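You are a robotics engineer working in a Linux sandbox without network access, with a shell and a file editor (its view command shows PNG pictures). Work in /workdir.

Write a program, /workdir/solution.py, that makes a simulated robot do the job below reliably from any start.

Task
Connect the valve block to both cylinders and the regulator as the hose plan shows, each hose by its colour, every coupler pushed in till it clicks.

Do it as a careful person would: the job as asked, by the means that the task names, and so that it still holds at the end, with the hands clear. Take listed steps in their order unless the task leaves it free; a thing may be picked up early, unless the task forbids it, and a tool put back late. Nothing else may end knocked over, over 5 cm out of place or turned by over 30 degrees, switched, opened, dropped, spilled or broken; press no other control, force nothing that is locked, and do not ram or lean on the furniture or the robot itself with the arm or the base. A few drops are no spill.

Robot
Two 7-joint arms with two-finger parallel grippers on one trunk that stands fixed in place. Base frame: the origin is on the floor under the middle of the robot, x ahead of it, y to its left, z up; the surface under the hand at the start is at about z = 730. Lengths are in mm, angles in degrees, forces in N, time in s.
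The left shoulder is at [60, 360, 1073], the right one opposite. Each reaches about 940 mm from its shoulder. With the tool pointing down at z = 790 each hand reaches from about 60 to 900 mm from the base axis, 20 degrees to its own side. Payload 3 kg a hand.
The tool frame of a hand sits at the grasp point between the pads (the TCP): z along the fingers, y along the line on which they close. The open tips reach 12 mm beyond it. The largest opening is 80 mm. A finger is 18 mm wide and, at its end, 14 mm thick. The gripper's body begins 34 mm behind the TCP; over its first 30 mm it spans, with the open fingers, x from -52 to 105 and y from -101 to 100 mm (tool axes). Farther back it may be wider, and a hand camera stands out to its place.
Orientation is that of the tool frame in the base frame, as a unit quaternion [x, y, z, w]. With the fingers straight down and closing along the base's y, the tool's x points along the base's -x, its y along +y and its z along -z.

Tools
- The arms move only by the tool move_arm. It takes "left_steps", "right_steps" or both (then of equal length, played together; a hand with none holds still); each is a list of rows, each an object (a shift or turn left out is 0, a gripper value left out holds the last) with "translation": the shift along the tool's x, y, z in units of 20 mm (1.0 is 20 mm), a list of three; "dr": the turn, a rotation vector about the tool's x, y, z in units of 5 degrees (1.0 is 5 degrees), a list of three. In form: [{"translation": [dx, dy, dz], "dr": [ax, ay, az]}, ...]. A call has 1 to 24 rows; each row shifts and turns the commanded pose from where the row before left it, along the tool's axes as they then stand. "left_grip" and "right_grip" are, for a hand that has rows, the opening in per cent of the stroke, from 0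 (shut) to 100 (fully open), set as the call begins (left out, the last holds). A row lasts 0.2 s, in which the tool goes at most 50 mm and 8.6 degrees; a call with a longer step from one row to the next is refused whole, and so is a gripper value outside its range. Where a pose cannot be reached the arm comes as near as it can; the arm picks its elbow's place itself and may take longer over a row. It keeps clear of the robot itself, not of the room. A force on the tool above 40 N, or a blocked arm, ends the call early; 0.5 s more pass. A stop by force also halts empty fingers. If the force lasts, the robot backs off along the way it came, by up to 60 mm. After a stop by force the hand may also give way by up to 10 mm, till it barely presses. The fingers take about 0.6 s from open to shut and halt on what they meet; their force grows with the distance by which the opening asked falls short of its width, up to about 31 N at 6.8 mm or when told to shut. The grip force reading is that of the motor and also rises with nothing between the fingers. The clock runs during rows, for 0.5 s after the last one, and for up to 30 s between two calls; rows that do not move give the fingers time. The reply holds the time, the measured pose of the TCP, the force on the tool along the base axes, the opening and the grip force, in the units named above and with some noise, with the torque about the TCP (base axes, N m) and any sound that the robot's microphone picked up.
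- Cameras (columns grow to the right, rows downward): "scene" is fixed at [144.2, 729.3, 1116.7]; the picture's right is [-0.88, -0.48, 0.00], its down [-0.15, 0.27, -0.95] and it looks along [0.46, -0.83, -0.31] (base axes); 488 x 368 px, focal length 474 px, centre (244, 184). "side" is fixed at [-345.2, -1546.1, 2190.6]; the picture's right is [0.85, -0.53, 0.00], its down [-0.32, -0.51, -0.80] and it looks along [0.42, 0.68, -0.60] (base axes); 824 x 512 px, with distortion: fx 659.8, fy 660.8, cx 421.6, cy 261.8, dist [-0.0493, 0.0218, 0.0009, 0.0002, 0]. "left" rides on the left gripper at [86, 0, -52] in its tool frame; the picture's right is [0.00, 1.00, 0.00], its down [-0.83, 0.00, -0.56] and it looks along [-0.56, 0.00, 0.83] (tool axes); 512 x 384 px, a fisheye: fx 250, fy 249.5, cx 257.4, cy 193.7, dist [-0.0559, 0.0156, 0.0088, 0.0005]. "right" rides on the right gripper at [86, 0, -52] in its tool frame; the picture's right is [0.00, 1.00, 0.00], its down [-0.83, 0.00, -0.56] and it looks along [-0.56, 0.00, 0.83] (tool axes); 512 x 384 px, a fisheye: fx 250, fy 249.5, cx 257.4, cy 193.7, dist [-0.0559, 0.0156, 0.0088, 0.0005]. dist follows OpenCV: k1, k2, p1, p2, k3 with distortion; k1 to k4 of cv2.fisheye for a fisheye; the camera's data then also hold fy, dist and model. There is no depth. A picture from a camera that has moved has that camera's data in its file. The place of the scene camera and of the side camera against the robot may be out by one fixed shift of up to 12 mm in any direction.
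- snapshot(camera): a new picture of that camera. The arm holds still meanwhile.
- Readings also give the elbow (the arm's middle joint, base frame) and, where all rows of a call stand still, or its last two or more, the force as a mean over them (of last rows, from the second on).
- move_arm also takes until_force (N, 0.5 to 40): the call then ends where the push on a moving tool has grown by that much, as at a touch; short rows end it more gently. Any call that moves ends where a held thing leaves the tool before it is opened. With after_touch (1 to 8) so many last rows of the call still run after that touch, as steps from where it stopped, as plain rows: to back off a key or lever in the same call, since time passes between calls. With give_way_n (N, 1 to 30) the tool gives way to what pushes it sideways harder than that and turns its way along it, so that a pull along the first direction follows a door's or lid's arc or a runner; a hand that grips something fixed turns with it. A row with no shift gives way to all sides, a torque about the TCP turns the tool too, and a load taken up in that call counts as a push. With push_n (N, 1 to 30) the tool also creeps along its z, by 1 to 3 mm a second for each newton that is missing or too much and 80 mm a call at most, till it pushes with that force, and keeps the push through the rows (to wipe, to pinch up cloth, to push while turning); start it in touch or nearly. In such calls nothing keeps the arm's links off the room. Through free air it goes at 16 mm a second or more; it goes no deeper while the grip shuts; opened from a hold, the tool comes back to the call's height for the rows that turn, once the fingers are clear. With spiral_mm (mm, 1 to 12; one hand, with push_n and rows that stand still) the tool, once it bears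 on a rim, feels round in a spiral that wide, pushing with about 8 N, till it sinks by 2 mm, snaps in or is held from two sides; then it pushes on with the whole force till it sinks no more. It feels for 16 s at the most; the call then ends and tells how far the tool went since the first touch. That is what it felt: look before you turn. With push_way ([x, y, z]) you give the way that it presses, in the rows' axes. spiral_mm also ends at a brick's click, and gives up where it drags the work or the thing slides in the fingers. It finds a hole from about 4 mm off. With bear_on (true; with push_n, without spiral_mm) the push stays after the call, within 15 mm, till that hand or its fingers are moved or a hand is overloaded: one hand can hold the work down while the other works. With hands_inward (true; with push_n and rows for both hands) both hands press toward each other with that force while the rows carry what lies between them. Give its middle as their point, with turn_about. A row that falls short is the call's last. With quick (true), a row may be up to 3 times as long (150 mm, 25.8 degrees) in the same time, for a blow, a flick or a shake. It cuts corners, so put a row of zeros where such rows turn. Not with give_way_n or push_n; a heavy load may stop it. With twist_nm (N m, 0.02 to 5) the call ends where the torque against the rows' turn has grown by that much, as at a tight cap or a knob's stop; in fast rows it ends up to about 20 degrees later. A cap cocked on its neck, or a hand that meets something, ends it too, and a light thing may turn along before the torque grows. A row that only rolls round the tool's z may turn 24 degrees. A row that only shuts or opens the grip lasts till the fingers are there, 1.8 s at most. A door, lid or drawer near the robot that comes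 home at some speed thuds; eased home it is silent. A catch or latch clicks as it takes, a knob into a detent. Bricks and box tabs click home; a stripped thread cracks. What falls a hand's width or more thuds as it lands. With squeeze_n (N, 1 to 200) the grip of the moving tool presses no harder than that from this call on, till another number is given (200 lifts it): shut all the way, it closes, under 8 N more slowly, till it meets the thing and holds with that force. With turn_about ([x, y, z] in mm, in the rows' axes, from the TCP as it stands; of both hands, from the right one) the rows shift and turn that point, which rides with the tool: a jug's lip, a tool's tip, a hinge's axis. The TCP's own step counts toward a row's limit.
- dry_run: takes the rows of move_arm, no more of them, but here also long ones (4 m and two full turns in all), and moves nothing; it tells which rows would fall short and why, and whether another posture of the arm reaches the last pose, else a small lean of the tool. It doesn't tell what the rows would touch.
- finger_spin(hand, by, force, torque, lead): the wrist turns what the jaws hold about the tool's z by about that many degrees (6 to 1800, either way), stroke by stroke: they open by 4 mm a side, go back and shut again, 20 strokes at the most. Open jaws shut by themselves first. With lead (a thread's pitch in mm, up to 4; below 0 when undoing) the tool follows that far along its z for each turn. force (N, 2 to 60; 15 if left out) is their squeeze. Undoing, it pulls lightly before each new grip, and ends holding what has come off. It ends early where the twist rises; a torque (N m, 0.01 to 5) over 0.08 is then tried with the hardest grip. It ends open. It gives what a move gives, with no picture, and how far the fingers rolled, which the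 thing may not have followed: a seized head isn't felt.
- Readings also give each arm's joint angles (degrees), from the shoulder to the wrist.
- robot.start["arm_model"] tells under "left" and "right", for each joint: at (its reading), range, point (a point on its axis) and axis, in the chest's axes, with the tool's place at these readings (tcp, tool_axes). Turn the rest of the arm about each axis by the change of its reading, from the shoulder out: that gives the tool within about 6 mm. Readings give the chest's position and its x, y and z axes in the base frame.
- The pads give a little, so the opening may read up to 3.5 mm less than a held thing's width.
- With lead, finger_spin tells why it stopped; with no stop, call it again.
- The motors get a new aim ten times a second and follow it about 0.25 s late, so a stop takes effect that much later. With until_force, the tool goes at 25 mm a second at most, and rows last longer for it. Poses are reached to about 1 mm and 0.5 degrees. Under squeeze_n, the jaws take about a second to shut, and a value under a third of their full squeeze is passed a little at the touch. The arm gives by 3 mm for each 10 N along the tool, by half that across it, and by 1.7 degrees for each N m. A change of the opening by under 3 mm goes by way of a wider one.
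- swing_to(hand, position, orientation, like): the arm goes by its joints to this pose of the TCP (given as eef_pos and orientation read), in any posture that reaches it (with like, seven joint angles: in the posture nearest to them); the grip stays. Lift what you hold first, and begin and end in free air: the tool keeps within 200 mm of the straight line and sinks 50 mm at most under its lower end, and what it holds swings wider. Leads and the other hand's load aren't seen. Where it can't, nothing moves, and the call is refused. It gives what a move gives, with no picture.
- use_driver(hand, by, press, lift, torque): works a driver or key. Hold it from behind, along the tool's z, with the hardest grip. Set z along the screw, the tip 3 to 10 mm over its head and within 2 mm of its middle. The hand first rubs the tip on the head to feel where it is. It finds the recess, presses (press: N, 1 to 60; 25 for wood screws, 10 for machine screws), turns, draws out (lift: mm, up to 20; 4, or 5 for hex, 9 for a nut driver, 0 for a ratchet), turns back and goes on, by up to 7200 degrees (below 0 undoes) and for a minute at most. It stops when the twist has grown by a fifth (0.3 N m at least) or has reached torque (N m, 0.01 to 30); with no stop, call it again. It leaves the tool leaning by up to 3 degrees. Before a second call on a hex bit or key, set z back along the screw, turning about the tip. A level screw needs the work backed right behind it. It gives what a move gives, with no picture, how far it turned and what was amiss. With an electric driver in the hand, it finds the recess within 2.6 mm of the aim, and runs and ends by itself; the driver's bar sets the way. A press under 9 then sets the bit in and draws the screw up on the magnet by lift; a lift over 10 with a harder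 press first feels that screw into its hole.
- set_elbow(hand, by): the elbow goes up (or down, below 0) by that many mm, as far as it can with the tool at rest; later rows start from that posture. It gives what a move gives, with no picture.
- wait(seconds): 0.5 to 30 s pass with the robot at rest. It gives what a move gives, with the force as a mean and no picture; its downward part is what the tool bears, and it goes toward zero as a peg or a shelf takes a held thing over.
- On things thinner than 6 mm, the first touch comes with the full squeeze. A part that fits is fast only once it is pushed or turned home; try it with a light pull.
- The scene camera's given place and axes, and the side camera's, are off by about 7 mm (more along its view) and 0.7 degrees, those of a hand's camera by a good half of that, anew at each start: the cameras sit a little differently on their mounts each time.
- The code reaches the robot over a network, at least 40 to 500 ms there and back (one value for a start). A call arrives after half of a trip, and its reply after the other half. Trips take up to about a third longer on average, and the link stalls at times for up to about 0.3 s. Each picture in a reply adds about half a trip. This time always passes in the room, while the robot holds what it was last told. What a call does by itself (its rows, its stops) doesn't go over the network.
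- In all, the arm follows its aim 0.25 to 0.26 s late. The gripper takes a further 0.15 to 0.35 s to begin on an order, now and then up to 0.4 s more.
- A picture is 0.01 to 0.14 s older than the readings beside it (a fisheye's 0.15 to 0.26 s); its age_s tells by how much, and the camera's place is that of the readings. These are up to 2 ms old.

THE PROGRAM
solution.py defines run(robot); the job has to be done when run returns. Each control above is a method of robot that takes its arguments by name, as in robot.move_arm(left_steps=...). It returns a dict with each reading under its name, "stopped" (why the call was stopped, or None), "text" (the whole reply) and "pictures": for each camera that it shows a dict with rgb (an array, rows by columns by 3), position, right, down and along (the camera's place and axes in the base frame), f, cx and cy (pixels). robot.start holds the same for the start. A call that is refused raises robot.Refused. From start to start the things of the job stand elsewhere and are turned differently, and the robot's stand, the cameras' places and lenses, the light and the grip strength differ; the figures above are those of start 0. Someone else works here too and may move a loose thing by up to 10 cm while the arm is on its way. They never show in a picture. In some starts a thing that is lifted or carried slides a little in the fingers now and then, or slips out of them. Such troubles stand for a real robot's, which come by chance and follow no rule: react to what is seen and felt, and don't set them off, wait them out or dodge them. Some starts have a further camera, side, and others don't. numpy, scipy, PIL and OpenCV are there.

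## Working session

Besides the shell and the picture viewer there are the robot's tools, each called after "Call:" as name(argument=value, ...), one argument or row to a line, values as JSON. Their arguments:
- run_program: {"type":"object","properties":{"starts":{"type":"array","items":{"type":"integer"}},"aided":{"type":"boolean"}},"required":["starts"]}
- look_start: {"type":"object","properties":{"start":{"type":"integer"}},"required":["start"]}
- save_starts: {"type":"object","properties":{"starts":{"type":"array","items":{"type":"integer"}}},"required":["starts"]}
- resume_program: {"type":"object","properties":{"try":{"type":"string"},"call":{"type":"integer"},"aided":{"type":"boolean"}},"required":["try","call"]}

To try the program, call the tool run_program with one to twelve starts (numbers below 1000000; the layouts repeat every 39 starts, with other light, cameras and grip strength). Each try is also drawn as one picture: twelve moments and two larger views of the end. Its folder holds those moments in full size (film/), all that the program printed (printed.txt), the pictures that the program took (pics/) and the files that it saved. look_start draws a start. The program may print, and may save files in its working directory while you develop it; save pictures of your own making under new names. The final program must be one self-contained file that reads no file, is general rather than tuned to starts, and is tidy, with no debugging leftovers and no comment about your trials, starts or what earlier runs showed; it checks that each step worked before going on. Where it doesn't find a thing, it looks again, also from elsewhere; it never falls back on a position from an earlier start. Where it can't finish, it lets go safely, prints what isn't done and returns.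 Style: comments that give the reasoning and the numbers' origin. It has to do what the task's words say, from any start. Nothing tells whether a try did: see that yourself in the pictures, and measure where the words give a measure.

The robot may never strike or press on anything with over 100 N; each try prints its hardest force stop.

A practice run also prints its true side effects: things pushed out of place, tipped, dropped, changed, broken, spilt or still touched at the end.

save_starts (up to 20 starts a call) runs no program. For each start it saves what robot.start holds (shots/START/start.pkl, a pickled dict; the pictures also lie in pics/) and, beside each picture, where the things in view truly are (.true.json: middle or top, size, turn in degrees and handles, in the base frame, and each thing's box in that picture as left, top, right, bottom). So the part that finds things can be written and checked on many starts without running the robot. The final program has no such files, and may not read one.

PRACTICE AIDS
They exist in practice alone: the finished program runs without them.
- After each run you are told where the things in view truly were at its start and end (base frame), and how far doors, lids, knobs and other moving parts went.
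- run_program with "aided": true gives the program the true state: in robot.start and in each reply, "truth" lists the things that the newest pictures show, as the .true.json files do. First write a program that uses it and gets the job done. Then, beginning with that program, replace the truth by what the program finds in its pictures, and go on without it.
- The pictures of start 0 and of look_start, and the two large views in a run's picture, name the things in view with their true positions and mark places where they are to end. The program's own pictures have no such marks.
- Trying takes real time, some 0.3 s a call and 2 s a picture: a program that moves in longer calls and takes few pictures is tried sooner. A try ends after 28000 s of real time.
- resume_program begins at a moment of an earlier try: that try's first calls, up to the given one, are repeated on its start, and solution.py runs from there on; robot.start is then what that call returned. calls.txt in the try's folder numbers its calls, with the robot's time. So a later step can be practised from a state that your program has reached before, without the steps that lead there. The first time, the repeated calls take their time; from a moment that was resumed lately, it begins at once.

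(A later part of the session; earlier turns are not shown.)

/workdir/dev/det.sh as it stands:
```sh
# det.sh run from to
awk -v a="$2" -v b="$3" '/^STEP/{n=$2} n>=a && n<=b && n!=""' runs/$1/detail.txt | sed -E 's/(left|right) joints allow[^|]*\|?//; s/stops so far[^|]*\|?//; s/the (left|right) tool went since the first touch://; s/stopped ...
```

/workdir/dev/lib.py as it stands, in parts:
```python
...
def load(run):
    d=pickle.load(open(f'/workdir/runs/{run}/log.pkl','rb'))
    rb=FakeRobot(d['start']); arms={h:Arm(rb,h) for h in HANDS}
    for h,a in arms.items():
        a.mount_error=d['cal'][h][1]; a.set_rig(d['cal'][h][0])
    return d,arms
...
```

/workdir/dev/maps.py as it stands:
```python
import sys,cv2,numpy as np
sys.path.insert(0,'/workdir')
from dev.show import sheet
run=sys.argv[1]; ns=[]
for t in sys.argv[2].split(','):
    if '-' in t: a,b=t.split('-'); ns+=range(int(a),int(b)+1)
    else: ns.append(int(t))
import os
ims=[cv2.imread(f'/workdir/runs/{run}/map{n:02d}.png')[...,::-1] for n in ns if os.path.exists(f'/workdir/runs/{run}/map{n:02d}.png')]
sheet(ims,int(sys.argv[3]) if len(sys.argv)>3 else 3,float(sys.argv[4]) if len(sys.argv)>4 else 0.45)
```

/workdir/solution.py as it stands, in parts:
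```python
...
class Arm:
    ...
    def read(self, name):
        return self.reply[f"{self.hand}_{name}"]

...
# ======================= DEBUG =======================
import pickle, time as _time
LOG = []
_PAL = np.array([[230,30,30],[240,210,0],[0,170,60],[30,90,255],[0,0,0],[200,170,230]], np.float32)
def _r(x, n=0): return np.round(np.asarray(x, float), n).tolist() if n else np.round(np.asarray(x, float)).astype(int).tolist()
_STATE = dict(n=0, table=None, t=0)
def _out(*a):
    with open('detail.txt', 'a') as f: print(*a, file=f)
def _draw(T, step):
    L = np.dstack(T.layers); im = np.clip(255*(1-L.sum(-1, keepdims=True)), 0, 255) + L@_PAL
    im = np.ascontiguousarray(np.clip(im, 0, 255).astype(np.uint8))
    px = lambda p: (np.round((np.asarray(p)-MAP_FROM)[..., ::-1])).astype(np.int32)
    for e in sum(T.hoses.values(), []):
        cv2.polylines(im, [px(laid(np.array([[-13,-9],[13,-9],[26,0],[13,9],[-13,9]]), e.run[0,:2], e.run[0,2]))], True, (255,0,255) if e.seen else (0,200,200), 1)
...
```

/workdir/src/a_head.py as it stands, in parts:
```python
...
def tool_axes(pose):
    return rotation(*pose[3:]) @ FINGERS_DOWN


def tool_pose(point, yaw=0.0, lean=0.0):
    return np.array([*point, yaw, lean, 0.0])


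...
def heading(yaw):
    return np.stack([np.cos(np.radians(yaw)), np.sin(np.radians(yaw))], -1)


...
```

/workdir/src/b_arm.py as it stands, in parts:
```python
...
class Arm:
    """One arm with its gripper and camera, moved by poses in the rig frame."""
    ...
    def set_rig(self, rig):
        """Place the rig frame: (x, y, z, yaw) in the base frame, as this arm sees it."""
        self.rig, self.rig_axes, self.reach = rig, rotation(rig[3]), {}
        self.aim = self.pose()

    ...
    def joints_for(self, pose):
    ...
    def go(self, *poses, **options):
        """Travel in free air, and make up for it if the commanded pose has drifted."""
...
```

```bash
cd /workdir; grep -h -B4 -A1 "out of reach" runs/014_start*/detail.txt | grep -v plan | sed -E 's/(left|right) joints allow[^|]*\|?//; s/stops so far[^|]*\|?//; s/hand out of reach, approached as far as the arm can://; s/F \[[^]]*\]//' | cut -c1-260
```

```text
     245.6 l 1 {} None [-203.4, 265.9, 42.4, -115.3, 0.0, -0.2]  w 17.4 j [-15, 24, 18, 143, -28, 16, -86] 
     247.3 l 5 {'until_force': 5} None [-202.9, 265.9, 17.8, -115.3, 0.0, -0.2]  w 17.4 j [-12, 28, 14, 142, -32, 13, -84] 
     248.8 l 4 {'until_force': 3} None [-202.4, 266.3, 15.1, -115.3, 0.0, -0.2]  w 17.4 j [-12, 29, 14, 141, -32, 13, -84] 
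     250.7 l 4 {} 0 [-202.4, 266.3, 15.1, -115.3, 0.0, -0.2]  w 4.8 j [-12, 29, 14, 141, -32, 13, -84] 
     255.2 l 17 {} None [-395.6, 304.9, 101.0, -91.9, 0.3, 0.2]  w 4.9 j [-54, -52, 90, 174, 85, 52, -138] left  row 17 (row 17: joint 4 at its end (1 is at the shoulder); short by 14.0 mm and 2.0 degrees) | 
     256.8 l 4 {} None [-394.3, 303.0, 41.6, -92.1, 0.2, 0.1]  w 4.9 j [-70, -52, 111, 168, 102, 48, -147] 
     258.6 l 6 {'until_force': 5} None [-395.0, 303.7, 14.6, -92.1, 0.2, 0.1]  w 4.9 j [-75, -55, 119, 166, 108, 49, -150] 
     260.4 l 3 {} 22 [-395.0, 303.9, 14.7, -92.1, 0.2, 0.1]  w 22.0 j [-75, -55, 118, 166, 108, 49, -150] 
     261.6 l 3 {} None [-396.9, 303.7, 38.4, -92.1, 0.2, 0.1]  w 22.0 j [-70, -52, 112, 168, 103, 48, -148] 
     263.6 l 4 {} None [-392.5, 302.9, 120.5, -91.9, 0.1, -0.2]  w 22.0 j [-51, -80, 92, 174, 90, 80, -137] left  row 4 (row 4: joint 4 at its end (1 is at the shoulder); short by 29.0 mm and 0.0 degrees) | 
     267.7 l 17 {} None [-288.7, 211.2, 258.3, -0.1, -19.8, -0.0]  w 22.0 j [-76, -79, 74, 135, 59, 110, -36] 
--
     133.5 r 1 {} None [-203.3, -398.2, 42.1, 97.5, -0.1, 0.2]  w 25.6 j [-12, 22, 3, 145, -6, 13, -101] 
     135.4 r 6 {'until_force': 5} None [-202.6, -396.6, 14.2, 97.5, -0.1, 0.2]  w 25.6 j [-10, 27, 2, 143, -4, 10, -102] 
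     136.9 r 4 {'until_force': 3} None [-202.9, -396.5, 12.5, 97.5, -0.1, 0.2]  w 25.6 j [-9, 28, 2, 143, -4, 10, -101]  stopped in row 4 (right hand): the force on the tool changed by as much as was asked; the commanded pose now lies on the row's line, as far
     138.8 r 4 {} 0 [-202.9, -396.5, 12.5, 97.5, -0.1, 0.2]  w 15.2 j [-9, 28, 2, 143, -4, 10, -101] 
     144.9 r 17 {} None [-400.6, -383.4, 97.7, 75.5, 0.1, 0.1]  w 15.2 j [111, 61, -87, 174, 90, 61, -137] right  row 17 (row 17: joint 4 at its end (1 is at the shoulder); short by 9.0 mm and 1.0 degrees) | 
     146.3 r 4 {} None [-399.8, -382.5, 41.1, 75.5, 0.1, 0.1]  w 15.2 j [100, 61, -69, 169, 104, 58, -144] 
     148.2 r 6 {'until_force': 5} None [-401.0, -382.3, 13.5, 75.6, 0.1, 0.1]  w 15.2 j [95, 63, -62, 166, 111, 57, -146] 
     149.8 r 3 {} 22 [-401.0, -382.3, 13.5, 75.6, 0.1, 0.1]  w 22.2 j [95, 63, -62, 166, 111, 57, -146] 
     151.1 r 3 {} None [-401.0, -383.5, 38.8, 75.6, 0.1, 0.1]  w 22.2 j [99, 60, -69, 169, 105, 57, -144] 
     152.3 r 4 {} None [-400.9, -384.6, 98.7, 75.6, 0.1, 0.1]  w 22.2 j [111, 62, -87, 174, 90, 62, -138] right  row 3 (row 3: joint 4 at its end (1 is at the shoulder); short by 26.0 mm and 0.0 degrees) | 
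     155.8 r 14 {} None [-286.9, -267.9, 257.3, -0.2, -20.0, 0.0]  w 22.2 j [102, 71, -106, 138, 53, 102, -38] 
--
     134.8 r 4 {} None [-413.6, -244.0, 39.9, 69.0, 0.4, -0.0]  w 15.9 j [-82, -22, 129, 167, 95, 17, -115] 
     136.7 r 6 {'until_force': 5} None [-411.8, -243.6, 13.0, 69.2, 0.4, -0.0]  w 15.9 j [-84, -32, 134, 163, 105, 23, -121] 
     138.3 r 3 {} 22 [-411.9, -243.7, 13.1, 69.2, 0.4, -0.0]  w 21.8 j [-84, -32, 134, 163, 105, 23, -121] 
     139.5 r 3 {} None [-413.2, -242.9, 38.2, 69.2, 0.3, -0.0]  w 21.8 j [-82, -23, 130, 166, 96, 18, -115] 
     141.4 r 4 {} None [-414.4, -243.6, 102.3, 68.9, 0.2, 0.1]  w 21.8 j [-36, -61, 92, 174, 89, 61, -98] right  row 3 (row 3: joint 4 at its end (1 is at the shoulder); short by 19.0 mm and 0.0 degrees) | 
     144.8 r 14 {} None [-288.1, -268.8, 259.6, 0.2, -20.0, 0.0]  w 21.8 j [-75, -64, 74, 138, 49, 97, -35] 
--
     230.2 l 4 {} None [-410.3, 222.8, 41.4, -89.9, 0.2, 0.1]  w 5.4 j [9, 14, 7, 166, -68, 2, -6] 
     232.0 l 6 {'until_force': 5} None [-410.5, 222.5, 15.0, -89.9, 0.2, 0.0]  w 5.4 j [17, 22, -2, 158, -93, -1, 18] 
     233.4 l 3 {} 22 [-410.3, 222.5, 15.1, -89.9, 0.1, 0.1]  w 22.7 j [17, 22, -2, 158, -93, -1, 18] 
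     234.6 l 3 {} None [-410.4, 224.3, 39.3, -89.9, 0.1, 0.1]  w 22.7 j [11, 14, 5, 165, -70, 1, -5] 
     235.9 l 4 {} None [-410.6, 222.9, 71.3, -89.7, 0.2, 0.0]  w 22.7 j [-15, 3, 40, 174, -24, 4, -41] left  row 2 (row 2: joint 4 at its end (1 is at the shoulder); short by 22.0 mm and 0.0 degrees) | 
     236.8 l 16 {} None [-407.7, 222.0, 75.0, -88.4, -0.3, 0.0]  w 22.7 j [-28, 2, 55, 174, -20, 6, -42] left  row 1 (row 1: joint 4 at its end (1 is at the shoulder); short by 13.0 mm and 5.0 degrees) | 
     241.4 l 16 {} None [-81.1, 210.0, 259.3, 0.4, -20.0, 0.2]  w 22.7 j [-23, 32, 46, 94, -15, 82, 27] 
--
STEP 20 shift black right None [-364, -364, 12, 63, 0, 0] [-267, -311, 12, 105, 0, 0]
     1913.0 r 11 {} 26.0 [-363.6, -362.4, 127.1, 62.9, 0.1, -0.1]  w 26.0 j [36, -22, -55, 174, -44, 26, -39]  
     1914.3 r 5 {} None [-363.7, -361.6, 81.3, 62.7, 0.1, -0.1]  w 26.0 j [69, -4, -83, 174, -30, 8, -47] right  row 3 (row 3: the arm would meet the robot's body; short by 4.0 mm and 0.0 degrees) |  
     1915.7 r 3 {} 32.0 [-363.8, -361.4, 81.3, 62.7, 0.1, -0.1]  w 31.9 j [69, -4, -83, 174, -30, 8, -46]  
--
     132.0 r 1 {} None [-205.4, -391.5, 41.8, 90.3, -0.0, 0.0]  w 26.3 j [-10, 22, 2, 145, -4, 13, -94] 
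     133.8 r 6 {'until_force': 5} None [-205.7, -391.2, 15.0, 90.3, -0.1, 0.1]  w 26.3 j [-9, 27, 2, 144, -5, 9, -93] 
     135.7 r 4 {'until_force': 3} None [-205.4, -391.3, 12.3, 90.3, -0.0, 0.0]  w 26.3 j [-9, 27, 2, 144, -5, 9, -93]  stopped in row 4 (right hand): the force on the tool changed by as much as was asked; the commanded pose now lies on the row's line, as far a
     137.9 r 4 {} 0 [-205.3, -391.4, 12.3, 90.3, -0.0, 0.0]  w 15.7 j [-9, 27, 2, 144, -5, 9, -93] 
     142.9 r 17 {} None [-395.9, -360.7, 97.7, 72.2, -0.0, 0.0]  w 15.7 j [-64, -43, 89, 174, 82, 44, -127] right  row 17 (row 17: joint 4 at its end (1 is at the shoulder); short by 13.0 mm and 1.0 degrees) | 
     144.4 r 4 {} None [-395.5, -360.3, 40.4, 72.2, -0.1, -0.1]  w 15.7 j [-84, -44, 113, 168, 100, 40, -139] 
     146.3 r 6 {'until_force': 5} None [-395.8, -360.5, 14.4, 72.2, -0.2, -0.0]  w 15.7 j [-90, -48, 121, 165, 107, 42, -143] 
     147.9 r 3 {} 22 [-395.8, -360.4, 14.5, 72.2, -0.2, -0.0]  w 21.7 j [-90, -48, 120, 165, 107, 42, -143] 
     149.2 r 3 {} None [-395.3, -361.2, 39.2, 72.2, -0.0, 0.0]  w 21.7 j [-84, -44, 113, 168, 100, 41, -139] 
     150.8 r 4 {} None [-394.1, -362.0, 111.9, 72.2, -0.2, -0.0]  w 21.7 j [-62, -72, 92, 174, 90, 72, -127] right  row 3 (row 3: joint 4 at its end (1 is at the shoulder); short by 10.0 mm and 0.0 degrees) | 
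     154.2 r 14 {} None [-290.9, -270.5, 259.2, -0.1, -20.1, 0.1]  w 21.7 j [-79, -76, 73, 138, 55, 106, -41] 
--
     1107.6 l 16 {} None [-290.7, 208.4, 259.5, -0.3, -19.6, -0.2]  w 22.6 j [5, 6, 26, 122, 8, 70, 27] 
     1110.4 l 8 {} None [-80.0, 210.6, 261.4, -0.3, -19.7, -0.0]  w 22.6 j [9, 42, 19, 69, -4, 89, 26] 
     1115.8 l 6 {} None [-30.2, 166.5, 149.1, -0.4, -19.6, -0.4]  w 22.6 j [15, 76, 30, 26, -20, 99, 28] 
     1116.6 l 1 {} None [-30.2, 166.5, 149.2, -0.4, -19.6, -0.4]  w 22.6 j [15, 76, 30, 26, -20, 99, 28] left  row 1 (row 1: the arm is stretched; short by 7.0 mm and 1.0 degrees) | 
--
     2268.9 r 8 {} None [-81.8, -269.8, 259.8, 0.0, -19.8, -0.2]  w 22.6 j [-20, 31, 23, 87, -11, 84, 5] 
     2273.9 l 8 {} None [-291.3, 213.1, 263.1, -0.1, -20.3, -0.4]  w 21.9 j [28, 5, 2, 122, 10, 71, 24] 
     2278.4 r 11 {} None [-419.4, -482.3, 369.2, 0.2, -0.1, -0.1]  w 22.6 j [-21, -35, -18, 146, -11, 68, -31] 
     2281.5 l 13 {} None [-306.9, -179.5, 156.0, -0.1, -20.1, -0.4]  w 21.9 j [52, 74, 10, 26, 7, 92, 55] left  row 11 (row 11: the arm is stretched; short by 9.0 mm and 0.0 degrees) | 
     2287.3 l 15 {} None [-301.9, 310.9, 150.5, 0.0, -20.0, 0.1]  w 21.9 j [13, 9, 8, 137, 7, 54, 16] 
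     2292.4 l 15 {} None [-305.2, -177.0, 149.4, 0.0, -20.0, 0.2]  w 21.9 j [50, 75, 16, 26, 1, 91, 56] left  row 13 (row 13: the arm is stretched; short by 14.0 mm and 0.0 degrees) | 
--
     243.9 r 1 {} None [-243.2, -348.6, 41.5, 106.9, -0.1, -0.1]  w 26.3 j [-3, 19, 1, 153, -3, 8, -106] 
     245.8 r 6 {'until_force': 5} None [-244.3, -348.5, 14.8, 106.9, -0.1, -0.1]  w 26.3 j [-2, 24, 0, 151, -4, 4, -105] 
     247.5 r 4 {'until_force': 3} None [-243.9, -348.6, 12.6, 106.9, -0.1, -0.1]  w 26.3 j [-2, 25, 0, 151, -4, 4, -105]  stopped in row 4 (right hand): the force on the tool changed by as much as was asked; the commanded pose now lies on the row's line, as fa
     249.4 r 4 {} 0 [-244.0, -348.6, 12.6, 106.9, -0.1, -0.1]  w 15.5 j [-2, 25, 0, 151, -4, 4, -105] 
     254.4 r 17 {} None [-397.6, -369.4, 96.6, 91.6, 0.2, 0.2]  w 15.5 j [-66, -52, 92, 174, 86, 52, -150] right  row 17 (row 17: joint 4 at its end (1 is at the shoulder); short by 12.0 mm and 1.0 degrees) | 
     255.9 r 4 {} None [-397.4, -369.7, 42.2, 91.6, 0.2, 0.1]  w 15.5 j [-81, -52, 111, 169, 102, 49, -158] 
     257.8 r 6 {'until_force': 5} None [-396.7, -369.7, 14.8, 91.6, 0.2, 0.2]  w 15.5 j [-87, -55, 118, 166, 108, 50, -162] 
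     259.5 r 3 {} 22 [-396.8, -369.7, 15.0, 91.6, 0.2, 0.2]  w 22.6 j [-87, -55, 118, 166, 108, 50, -162] 
     260.8 r 3 {} None [-397.2, -369.7, 40.1, 91.6, 0.2, 0.2]  w 22.6 j [-82, -52, 111, 168, 102, 49, -159] 
     262.4 r 4 {} None [-395.7, -370.2, 105.7, 91.6, 0.2, 0.1]  w 22.6 j [-64, -68, 92, 174, 90, 68, -149] right  row 3 (row 3: joint 4 at its end (1 is at the shoulder); short by 18.0 mm and 0.0 degrees) | 
     266.2 r 16 {} None [-288.6, -269.9, 259.5, 0.1, -19.9, -0.1]  w 22.6 j [-79, -75, 73, 137, 55, 105, -40] 
```

```bash
cd /workdir; python dev/maps.py 014_start31 0-35 4 0.4; cp view/a.png view/a1.png; python dev/maps.py 014_start33 0-31 4 0.4; cp view/a.png view/a2.png; cat runs/014_start{3,31,33}/printed.txt
```

```text
shift yellow: the arm was stopped
0sy 1sy 2rg 3sg 4sg shift black: something lies under the fingers
5sk 6sk 7sk 8sr 9sr 10sb 11sb 12pb+[1,0,0] 13pb+[0,0,0] 14pr+[0,0,0] 15pr+[0,0,1] 16pk+[0,0,0] 17sk 18pk+[1,0,0] 19pg+[-1,0,2] 20pg+[-1,0,0] 21py+[-1,0,0] 22py+[0,0,0] 0sy 1sy 2sr 3sr 4sk 5sk 6sg 7sg 8sg 9sg 10sb 11sb 12pb+[1,1,0] 13sb 14pb+[-1,1,0] 15pg+[0,0,0] 16pg+[0,1,0] 17pk+[-1,1,1] 18sk 19sk 20sk 21sk 22sk 23sk 24sk 25pr+[0,0,0] 26pr+[1,1,0] 27sk 28pk+[2,1,0] 29py+[-1,0,0] 30sy 31py+[2,1,0] 0sk shift black: the arm was stopped
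1sk 2sy 3sy 4rg 5sg 6sg 7sg 8sg 9sb 10sb 11sr 12pr+[-2,0,0] 13pr+[0,0,0] 14pb+[2,1,1] 15pb+[-2,0,0] 16pg+[-2,1,0] 17pg+[1,1,-1] 18py+[0,0,1] 19py+[1,0,1] 20pk+[-1,1,0] 21sk 22pk+[2,0,0] 
```

View /workdir/view/a1.png

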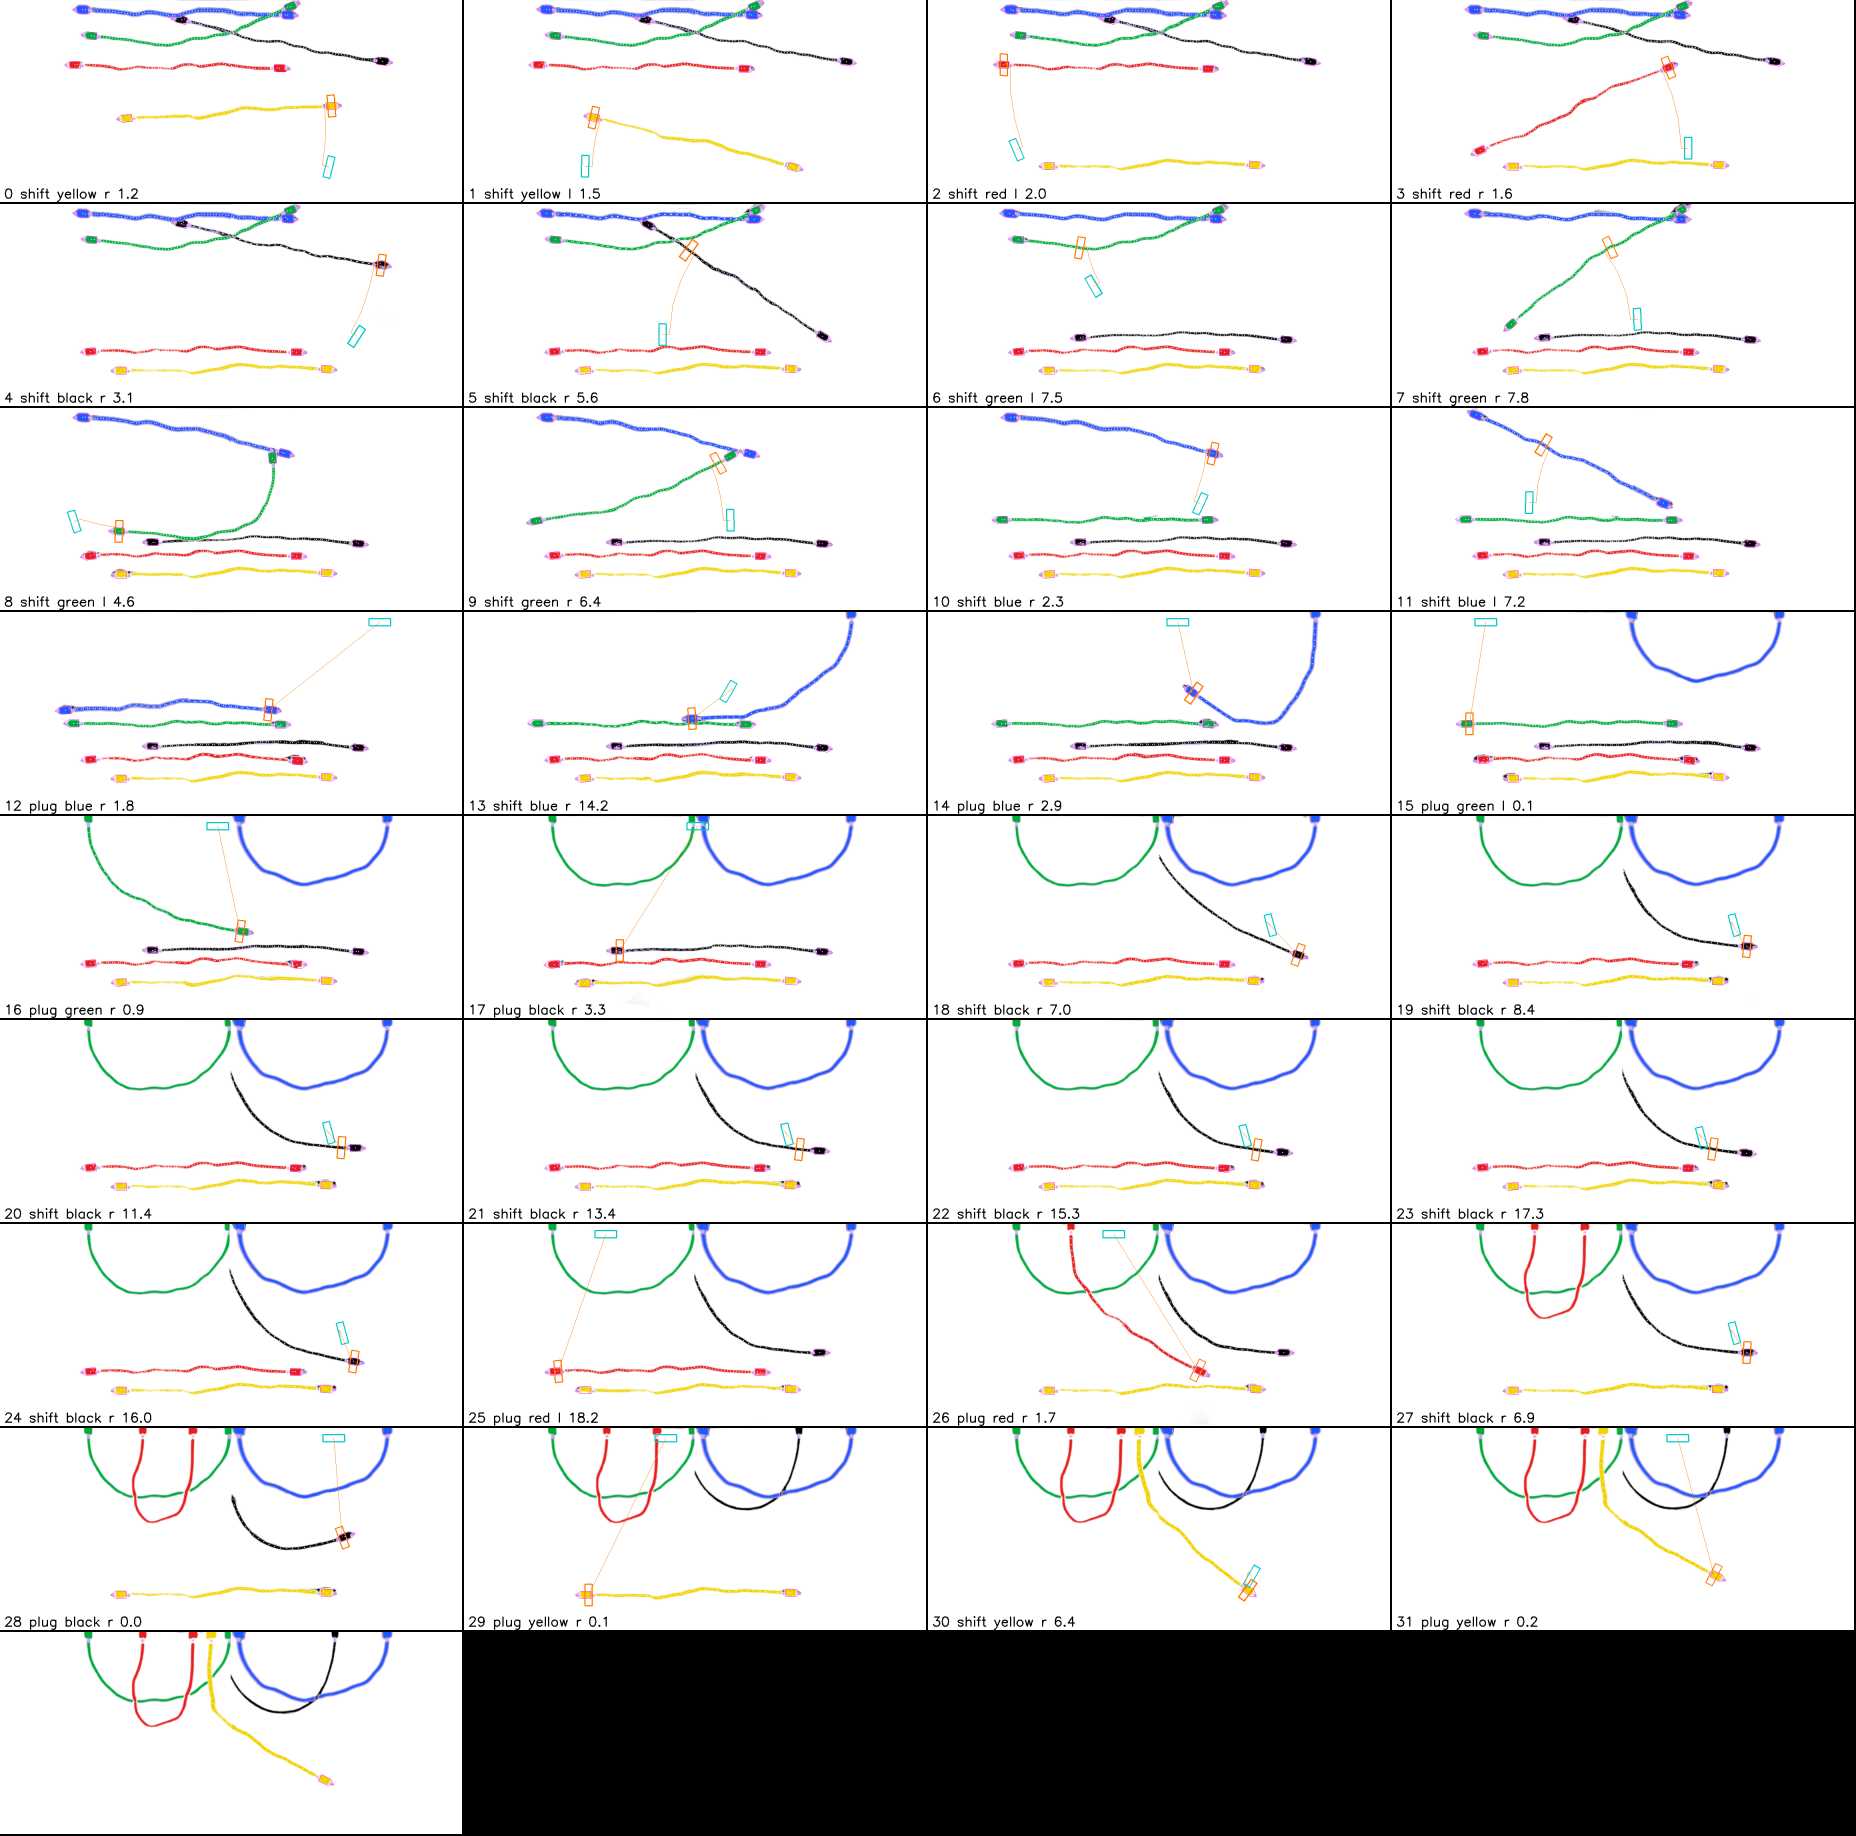

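View /workdir/view/a2.png

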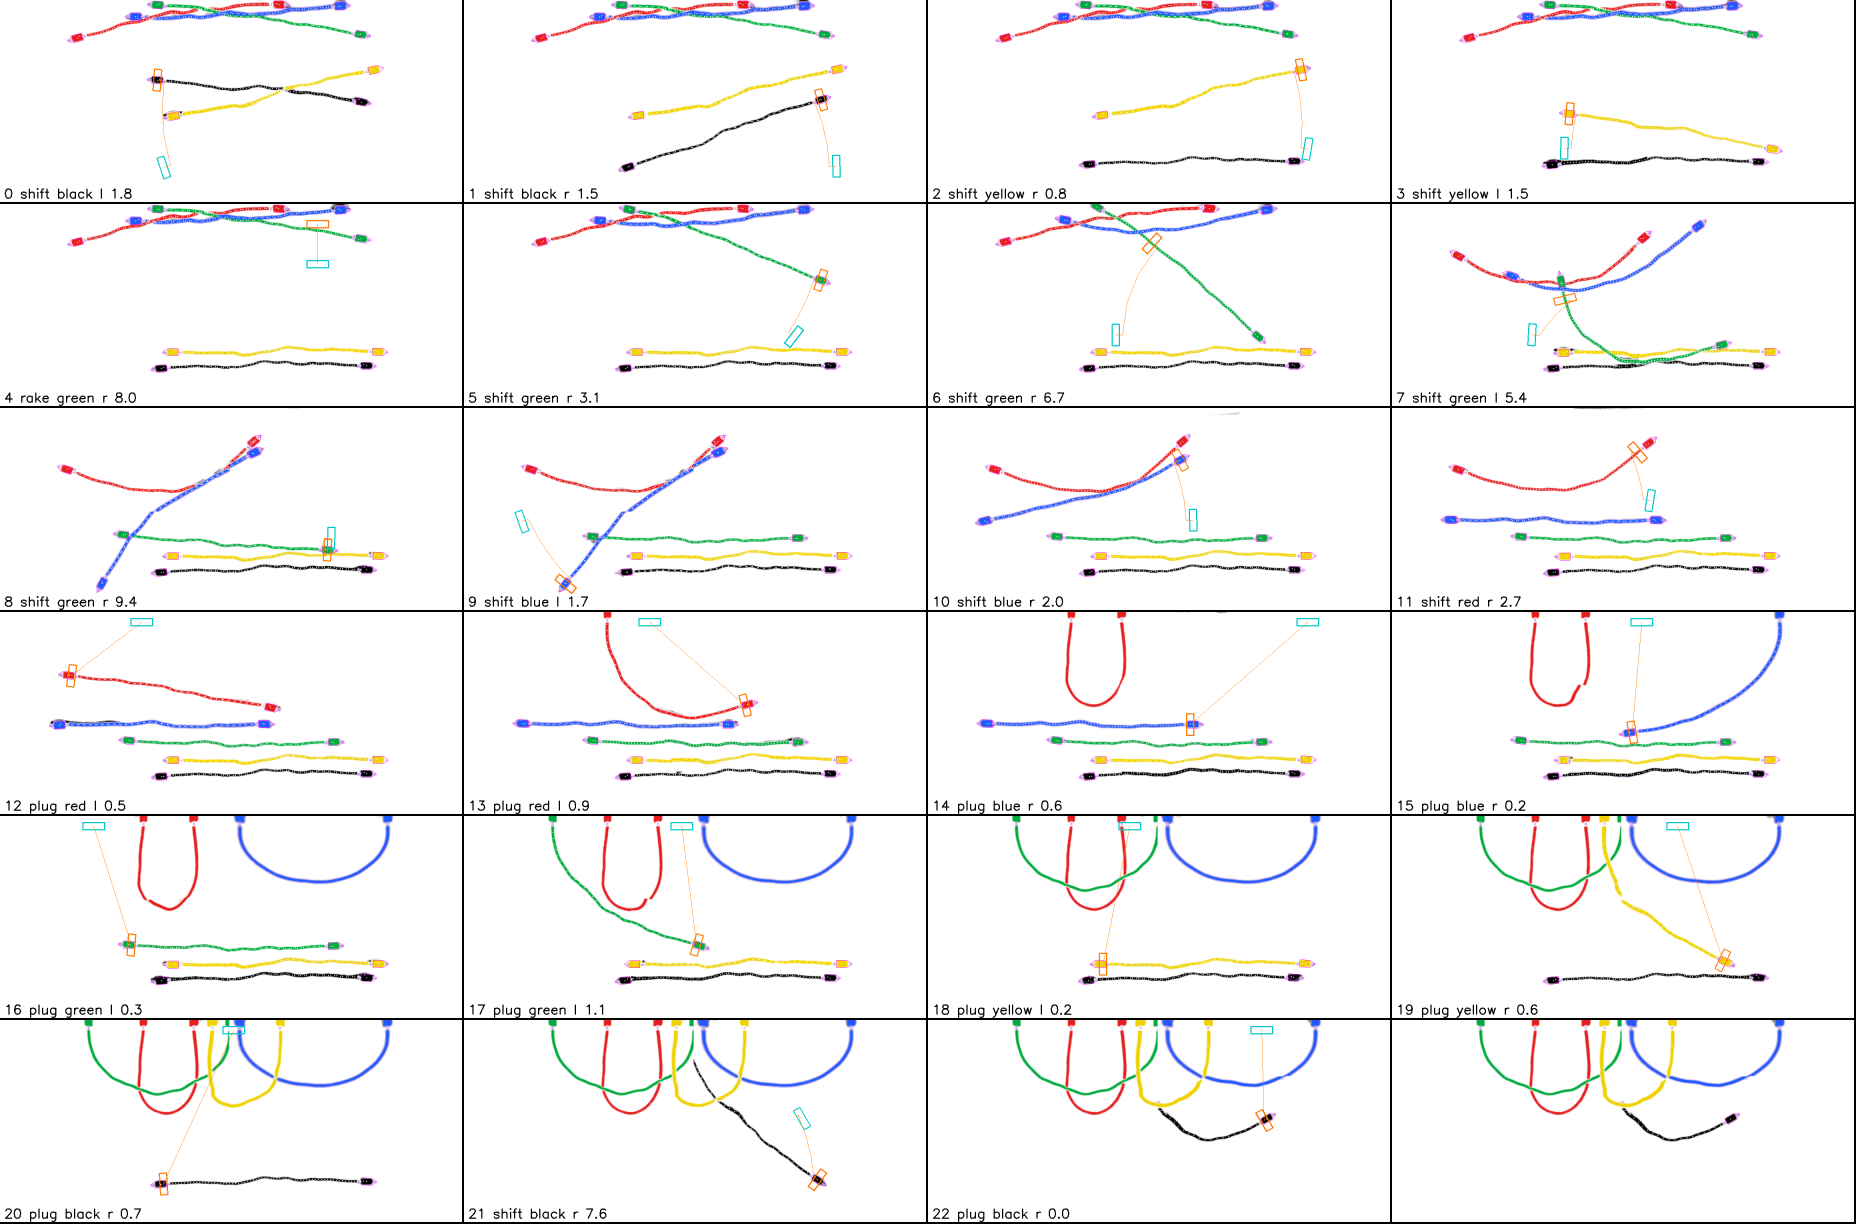

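```bash
cd /workdir; cp solution.py old/sol_014.py; cat src/a_head.py src/b_arm.py src/c_view.py > solution.py; cat >> solution.py <<'E'

def table_pose(point, yaw, lean):
    return tool_pose([*point, np.abs(heading(lean)) @ [12.5, 8]], yaw, lean)

def rows_of(way):
    rows=[]
    for before, after in zip(way, way[1:]):
        axes = tool_axes(before)
        turn = Rotation.from_matrix(axes.T @ tool_axes(after)).as_rotvec(degrees=True)
        rows.append({"translation": ((after - before)[:3] @ axes / 20).tolist(), "dr": (turn / 5).tolist()})
    return rows

def run(robot):
    arm=Arm(robot,'right'); left=Arm(robot,'left')
    left.go(tool_pose([340,600,370]))
    arm.set_rig(np.array([710.,0,730,0]))
    arm.go(tool_pose([-290,-270,260],0,-20))
    f=open('dry.txt','w')
    for yaw,lean in ((-90,15),(-120,15),(-65,15),(-100,0)):
        print(yaw,lean,list(range(-150,-501,-70)))
        for x in (-180,-230,-280,-330,-380,-420):
            row=[]
            for y in range(-150,-501,-70):
                p=table_pose([x,y],yaw,lean); h=p.copy(); h[2]=125
                way=[*np.linspace(arm.aim,h,8),*np.linspace(h,p,4)[1:],*np.linspace(p,h,4)[1:],*np.linspace(h,tool_pose([-80,-400,125],0,lean),8)[1:],tool_pose([-20,-400,52],0,lean)]
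                r=robot.dry_run(right_steps=rows_of(way))
                print(yaw,lean,x,y,r['text'],file=f)
                row.append(('Y' if 'short' not in r['text'] else '-')+('m' if arm.joints_for(p) is not None else ' '))
            print(x,' '.join(row))
E
```

```text
(no output)
```

Call:
run_program(
  starts=[1],
  aided=true,
)

```text
start 1: the program ran to its end; ended at 35 s after 146 calls; force stops 0; side effects: none; picture: runs/015_start1/film.png
truly, at the start (base frame, mm): red air hose middle [555.0, 71.0, 734.0]; red coupler middle [551.0, 328.0, 737.0], turned 5.0 degrees; red coupler middle [525.0, -183.0, 737.0], turned 168.0 degrees; yellow air hose middle [503.0, 81.0, 734.0]; yellow coupler middle [517.0, 338.0, 737.0], turned -3.0 degrees; yellow coupler middle [489.0, -176.0, 737.0], turned 177.0 degrees; green air hose middle [645.0, 13.0, 734.0]; green coupler middle [640.0, 271.0, 737.0], turned 1.0 degrees; green coupler middle [651.0, -244.0, 737.0], turned -179.0 degrees; black air hose middle [582.0, -104.0, 737.0]; black coupler middle [536.0, 148.0, 737.0], turned 18.0 degrees; black coupler middle [597.0, -360.0, 737.0], turned -179.0 degrees; blue air hose middle [588.0, -35.0, 737.0]; blue coupler middle [573.0, 223.0, 737.0], turned 4.0 degrees; blue coupler middle [605.0, -291.0, 737.0], turned -175.0 degrees; hose plan middle [880.0, -2.0, 898.0], turned -91.0 degrees
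truly, at the end (base frame, mm): red air hose middle [555.0, 71.0, 734.0]; red coupler middle [551.0, 328.0, 737.0], turned 5.0 degrees; red coupler middle [525.0, -183.0, 737.0], turned 168.0 degrees; yellow air hose middle [503.0, 81.0, 734.0]; yellow coupler middle [517.0, 338.0, 737.0], turned -3.0 degrees; yellow coupler middle [489.0, -176.0, 737.0], turned 177.0 degrees; green air hose middle [645.0, 13.0, 734.0]; green coupler middle [640.0, 271.0, 737.0], turned 1.0 degrees; green coupler middle [651.0, -244.0, 737.0], turned -179.0 degrees; black air hose middle [582.0, -104.0, 737.0]; black coupler middle [536.0, 148.0, 737.0], turned 18.0 degrees; black coupler middle [597.0, -360.0, 737.0], turned -179.0 degrees; blue air hose middle [588.0, -35.0, 737.0]; blue coupler middle [573.0, 223.0, 737.0], turned 4.0 degrees; blue coupler middle [605.0, -291.0, 737.0], turned -175.0 degrees
-90 15 [-150, -220, -290, -360, -430, -500]
-180 Ym Ym Ym Ym Ym Ym
-230 Ym Ym Ym Y  Y  Y 
-280 Ym Ym Y  Y  Y  Y 
-330 Ym Y  Y  Y  Y  Y 
-380 Ym Y  Y  Y  Y  Y 
-420 Y  Y  Y  -  -  - 
-120 15 [-150, -220, -290, -360, -430, -500]
-180 Y  Ym Ym Ym Ym Ym
-230 Y  Ym Ym Ym Ym Ym
-280 Y  Y  Ym Ym Ym Y 
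-330 Y  Y  Ym Y  Y  Y 
-380 Y  Y  Y  Y  Y  Y 
-420 Y  Y  Y  Y  -  Y 
-65 15 [-150, -220, -290, -360, -430, -500]
-180 Ym Ym Ym Y  Y  Ym
-230 Ym Ym Y  Y  Y  Y 
-280 Ym Y  Y  Y  Y  Ym
-330 Y  Y  Y  Ym Ym Ym
-380 Y  Y  Y  -  -  Ym
-420 Y  Y  -  -  -  - 
-100 0 [-150, -220, -290, -360, -430, -500]
-180 Ym Ym Ym Ym Ym Ym
-230 Ym Ym Ym Ym Ym Ym
-280 Ym Ym Ym Ym Ym Ym
-330 Ym Ym Ym Ym Ym Ym
-380 Y  Y  Y  Y  Y  Ym
-420 Y  Y  -  -  -  Y
```

```bash
cd /workdir; cut -c1-260 runs/015_start1/dry.txt | grep -v "^$" | sed -n '1,3p'; grep short runs/015_start1/dry.txt | cut -c1-300 | head -5; python - <<'E'
s=open('solution.py').read()
s=s[:s.index("    f=open('dry.txt','w')")]+'''    import pickle
    rng=np.random.default_rng(0); out=[]
    for k in range(900):
        x,y,yaw,lean=rng.uniform(-430,-40),rng.uniform(-600,380),rng.uniform(-190,230),rng.choice([15,15,0,6,-3,12,-12])
        p=table_pose([x,y],yaw,lean); h=p.copy(); h[2]=125
        py=rng.uniform(-500,100)
        way=[*np.linspace(arm.aim,h,8),*np.linspace(h,p,4)[1:],*np.linspace(p,h,4)[1:],*np.linspace(h,tool_pose([-80,py,125],0,lean),8)[1:],tool_pose([-20,py,52],0,lean)]
        try: r=robot.dry_run(right_steps=rows_of(way))
        except robot.Refused: continue
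        out.append((p,py,r['text']))
    pickle.dump(out,open('dry.pkl','wb'))
'''
open('solution.py','w').write(s)
E
cat > dev/t32.py <<'E'
from dev.lib import *
d,arms=load('014_start1'); a=arms['right']; K=a.kinematics
print(K.points.round(),K.axes.round(2),K.tcp,K.tool.round(2))
E
python -m dev.t32
```

```text
-90 15 -180 -150 every row is in reach
-90 15 -180 -220 every row is in reach
-90 15 -180 -290 every row is in reach
-90 15 -420 -360 right hand would fall short: row 6, 7, 8, 9, 10, 11, 12, 13, 14 (row 6: joint 2, 4 at its end (1 is at the shoulder); short by 22.0 mm and 10.0 degrees; another posture of the arm reaches the last pose)
-90 15 -420 -430 right hand would fall short: row 6, 7, 8, 9, 10, 11, 12, 13, 14 (row 6: joint 2, 4 at its end (1 is at the shoulder); short by 31.0 mm and 12.0 degrees; another posture of the arm reaches the last pose)
-90 15 -420 -500 right hand would fall short: row 6, 7, 8, 13 (row 6: joint 4 at its end (1 is at the shoulder); short by 22.0 mm and 7.0 degrees; another posture of the arm reaches the last pose)
-120 15 -420 -430 right hand would fall short: row 6, 7 (row 6: joint 2, 4 at its end (1 is at the shoulder); short by 3.0 mm and 1.0 degrees; another posture of the arm reaches the last pose)
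-65 15 -380 -360 right hand would fall short: row 7, 13 (row 7: joint 4 at its end (1 is at the shoulder); short by 11.0 mm and 4.0 degrees; another posture of the arm reaches the last pose)
[[  60. -360. 1073.]
 [  60. -360. 1073.]
 [ -33. -376. 1374.]
 [  42. -351. 1399.]
 [ 410. -240. 1320.]
 [ 410. -240. 1320.]
 [ 494. -215. 1213.]] [[ 0.    0.    1.  ]
 [-0.16  0.99  0.  ]
 [-0.3  -0.05  0.95]
 [-0.3   0.95 -0.04]
 [ 0.88  0.26 -0.4 ]
 [-0.28  0.96  0.  ]
 [ 0.    0.   -1.  ]] [ 494.35704 -214.99888 1113.3    ] [[-1.  0.  0.]
 [ 0.  1.  0.]
 [-0.  0. -1.]]
```

Call:
run_program(
  starts=[1],
  aided=true,
)

```text
start 1: the program ran to its end; ended at 180 s after 902 calls; force stops 0; side effects: none; picture: runs/016_start1/film.png
truly, at the start (base frame, mm): red air hose middle [555.0, 71.0, 734.0]; red coupler middle [551.0, 328.0, 737.0], turned 5.0 degrees; red coupler middle [525.0, -183.0, 737.0], turned 168.0 degrees; yellow air hose middle [503.0, 81.0, 734.0]; yellow coupler middle [517.0, 338.0, 737.0], turned -3.0 degrees; yellow coupler middle [489.0, -176.0, 737.0], turned 177.0 degrees; green air hose middle [645.0, 13.0, 734.0]; green coupler middle [640.0, 271.0, 737.0], turned 1.0 degrees; green coupler middle [651.0, -244.0, 737.0], turned -179.0 degrees; black air hose middle [582.0, -104.0, 737.0]; black coupler middle [536.0, 148.0, 737.0], turned 18.0 degrees; black coupler middle [597.0, -360.0, 737.0], turned -179.0 degrees; blue air hose middle [588.0, -35.0, 737.0]; blue coupler middle [573.0, 223.0, 737.0], turned 4.0 degrees; blue coupler middle [605.0, -291.0, 737.0], turned -175.0 degrees; hose plan middle [880.0, -2.0, 898.0], turned -91.0 degrees
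truly, at the end (base frame, mm): red air hose middle [555.0, 71.0, 734.0]; red coupler middle [551.0, 328.0, 737.0], turned 5.0 degrees; red coupler middle [525.0, -183.0, 737.0], turned 168.0 degrees; yellow air hose middle [503.0, 81.0, 734.0]; yellow coupler middle [517.0, 338.0, 737.0], turned -3.0 degrees; yellow coupler middle [489.0, -176.0, 737.0], turned 177.0 degrees; green air hose middle [645.0, 13.0, 734.0]; green coupler middle [640.0, 271.0, 737.0], turned 1.0 degrees; green coupler middle [651.0, -244.0, 737.0], turned -179.0 degrees; black air hose middle [582.0, -104.0, 737.0]; black coupler middle [536.0, 148.0, 737.0], turned 18.0 degrees; black coupler middle [597.0, -360.0, 737.0], turned -179.0 degrees; blue air hose middle [588.0, -35.0, 737.0]; blue coupler middle [573.0, 223.0, 737.0], turned 4.0 degrees; blue coupler middle [605.0, -291.0, 737.0], turned -175.0 degrees
```

```bash
cd /workdir; cat > dev/t33.py <<'E'
from dev.lib import *
import re
out=pickle.load(open('runs/016_start1/dry.pkl','rb')); print(len(out))
S=np.array([60,-360,1073.]); R=[]
for p,py,t in out:
    rows=[int(x) for x in re.findall(r'\d+',t.split('(')[0])] if 'short' in t else []
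    first=min(rows) if rows else 99
    w=np.array([710,0,730])+p[:3]-250*tool_axes(p)[:,2]-S
    az=np.degrees(np.arctan2(w[1],w[0]))
    R.append((np.hypot(*w[:2]),np.linalg.norm(w),p[3]-az,p[4],first,p[1],az, p[3]))
R=np.array(R); ok=R[:,4]>13; okall=R[:,4]==99
im=np.full((620,900,3),255,np.uint8)
for r,o,oa in zip(R,ok,okall):
    cv2.circle(im,(int(r[0]),int(300-r[2]*1.2)),3,(0,160,0) if oa else (255,160,0) if o else (255,0,0),-1 if r[3]==15 else 1)
for d in range(200,901,100): cv2.line(im,(d,0),(d,620),(200,200,200)); cv2.putText(im,str(d),(d,612),0,.4,(0,0,0))
for y in range(-240,241,30): cv2.line(im,(150,int(300-y*1.2)),(900,int(300-y*1.2)),(220,220,220)); cv2.putText(im,str(y),(110,int(304-y*1.2)),0,.4,(0,0,0))
cv2.imwrite('view/a.png',im[...,::-1])
for (p,py,t),r in zip(out,R):
    if r[4]<99 and 272<r[0] and r[1]<770 and -135<r[2]<170: print(p.round(),round(py),r[:3].round(),t[26:170])
E
python -m dev.t33
```

```text
900
[-395. -244.   12.  191.    0.    0.] -32 [280. 292. 167.] t: row 10, 12 (row 10: joint 3, 7 at its end (1 is at the shoulder); short by 39.0 mm and 0.0 degrees; another posture of the arm reaches the la
[-394. -495.   12.  134.    0.    0.] 8 [290. 301. 162.] t: row 10, 12 (row 10: joint 1, 7 at its end (1 is at the shoulder); short by 36.0 mm and 0.0 degrees; another posture of the arm reaches the la
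[-192. -462.   14. -110.  -12.    0.] 99 [465. 472. -91.] t: row 21 (row 21: the arm is stretched; short by 21.0 mm and 0.0 degrees; no clear posture reaches the last pose from here; it does with the to
```

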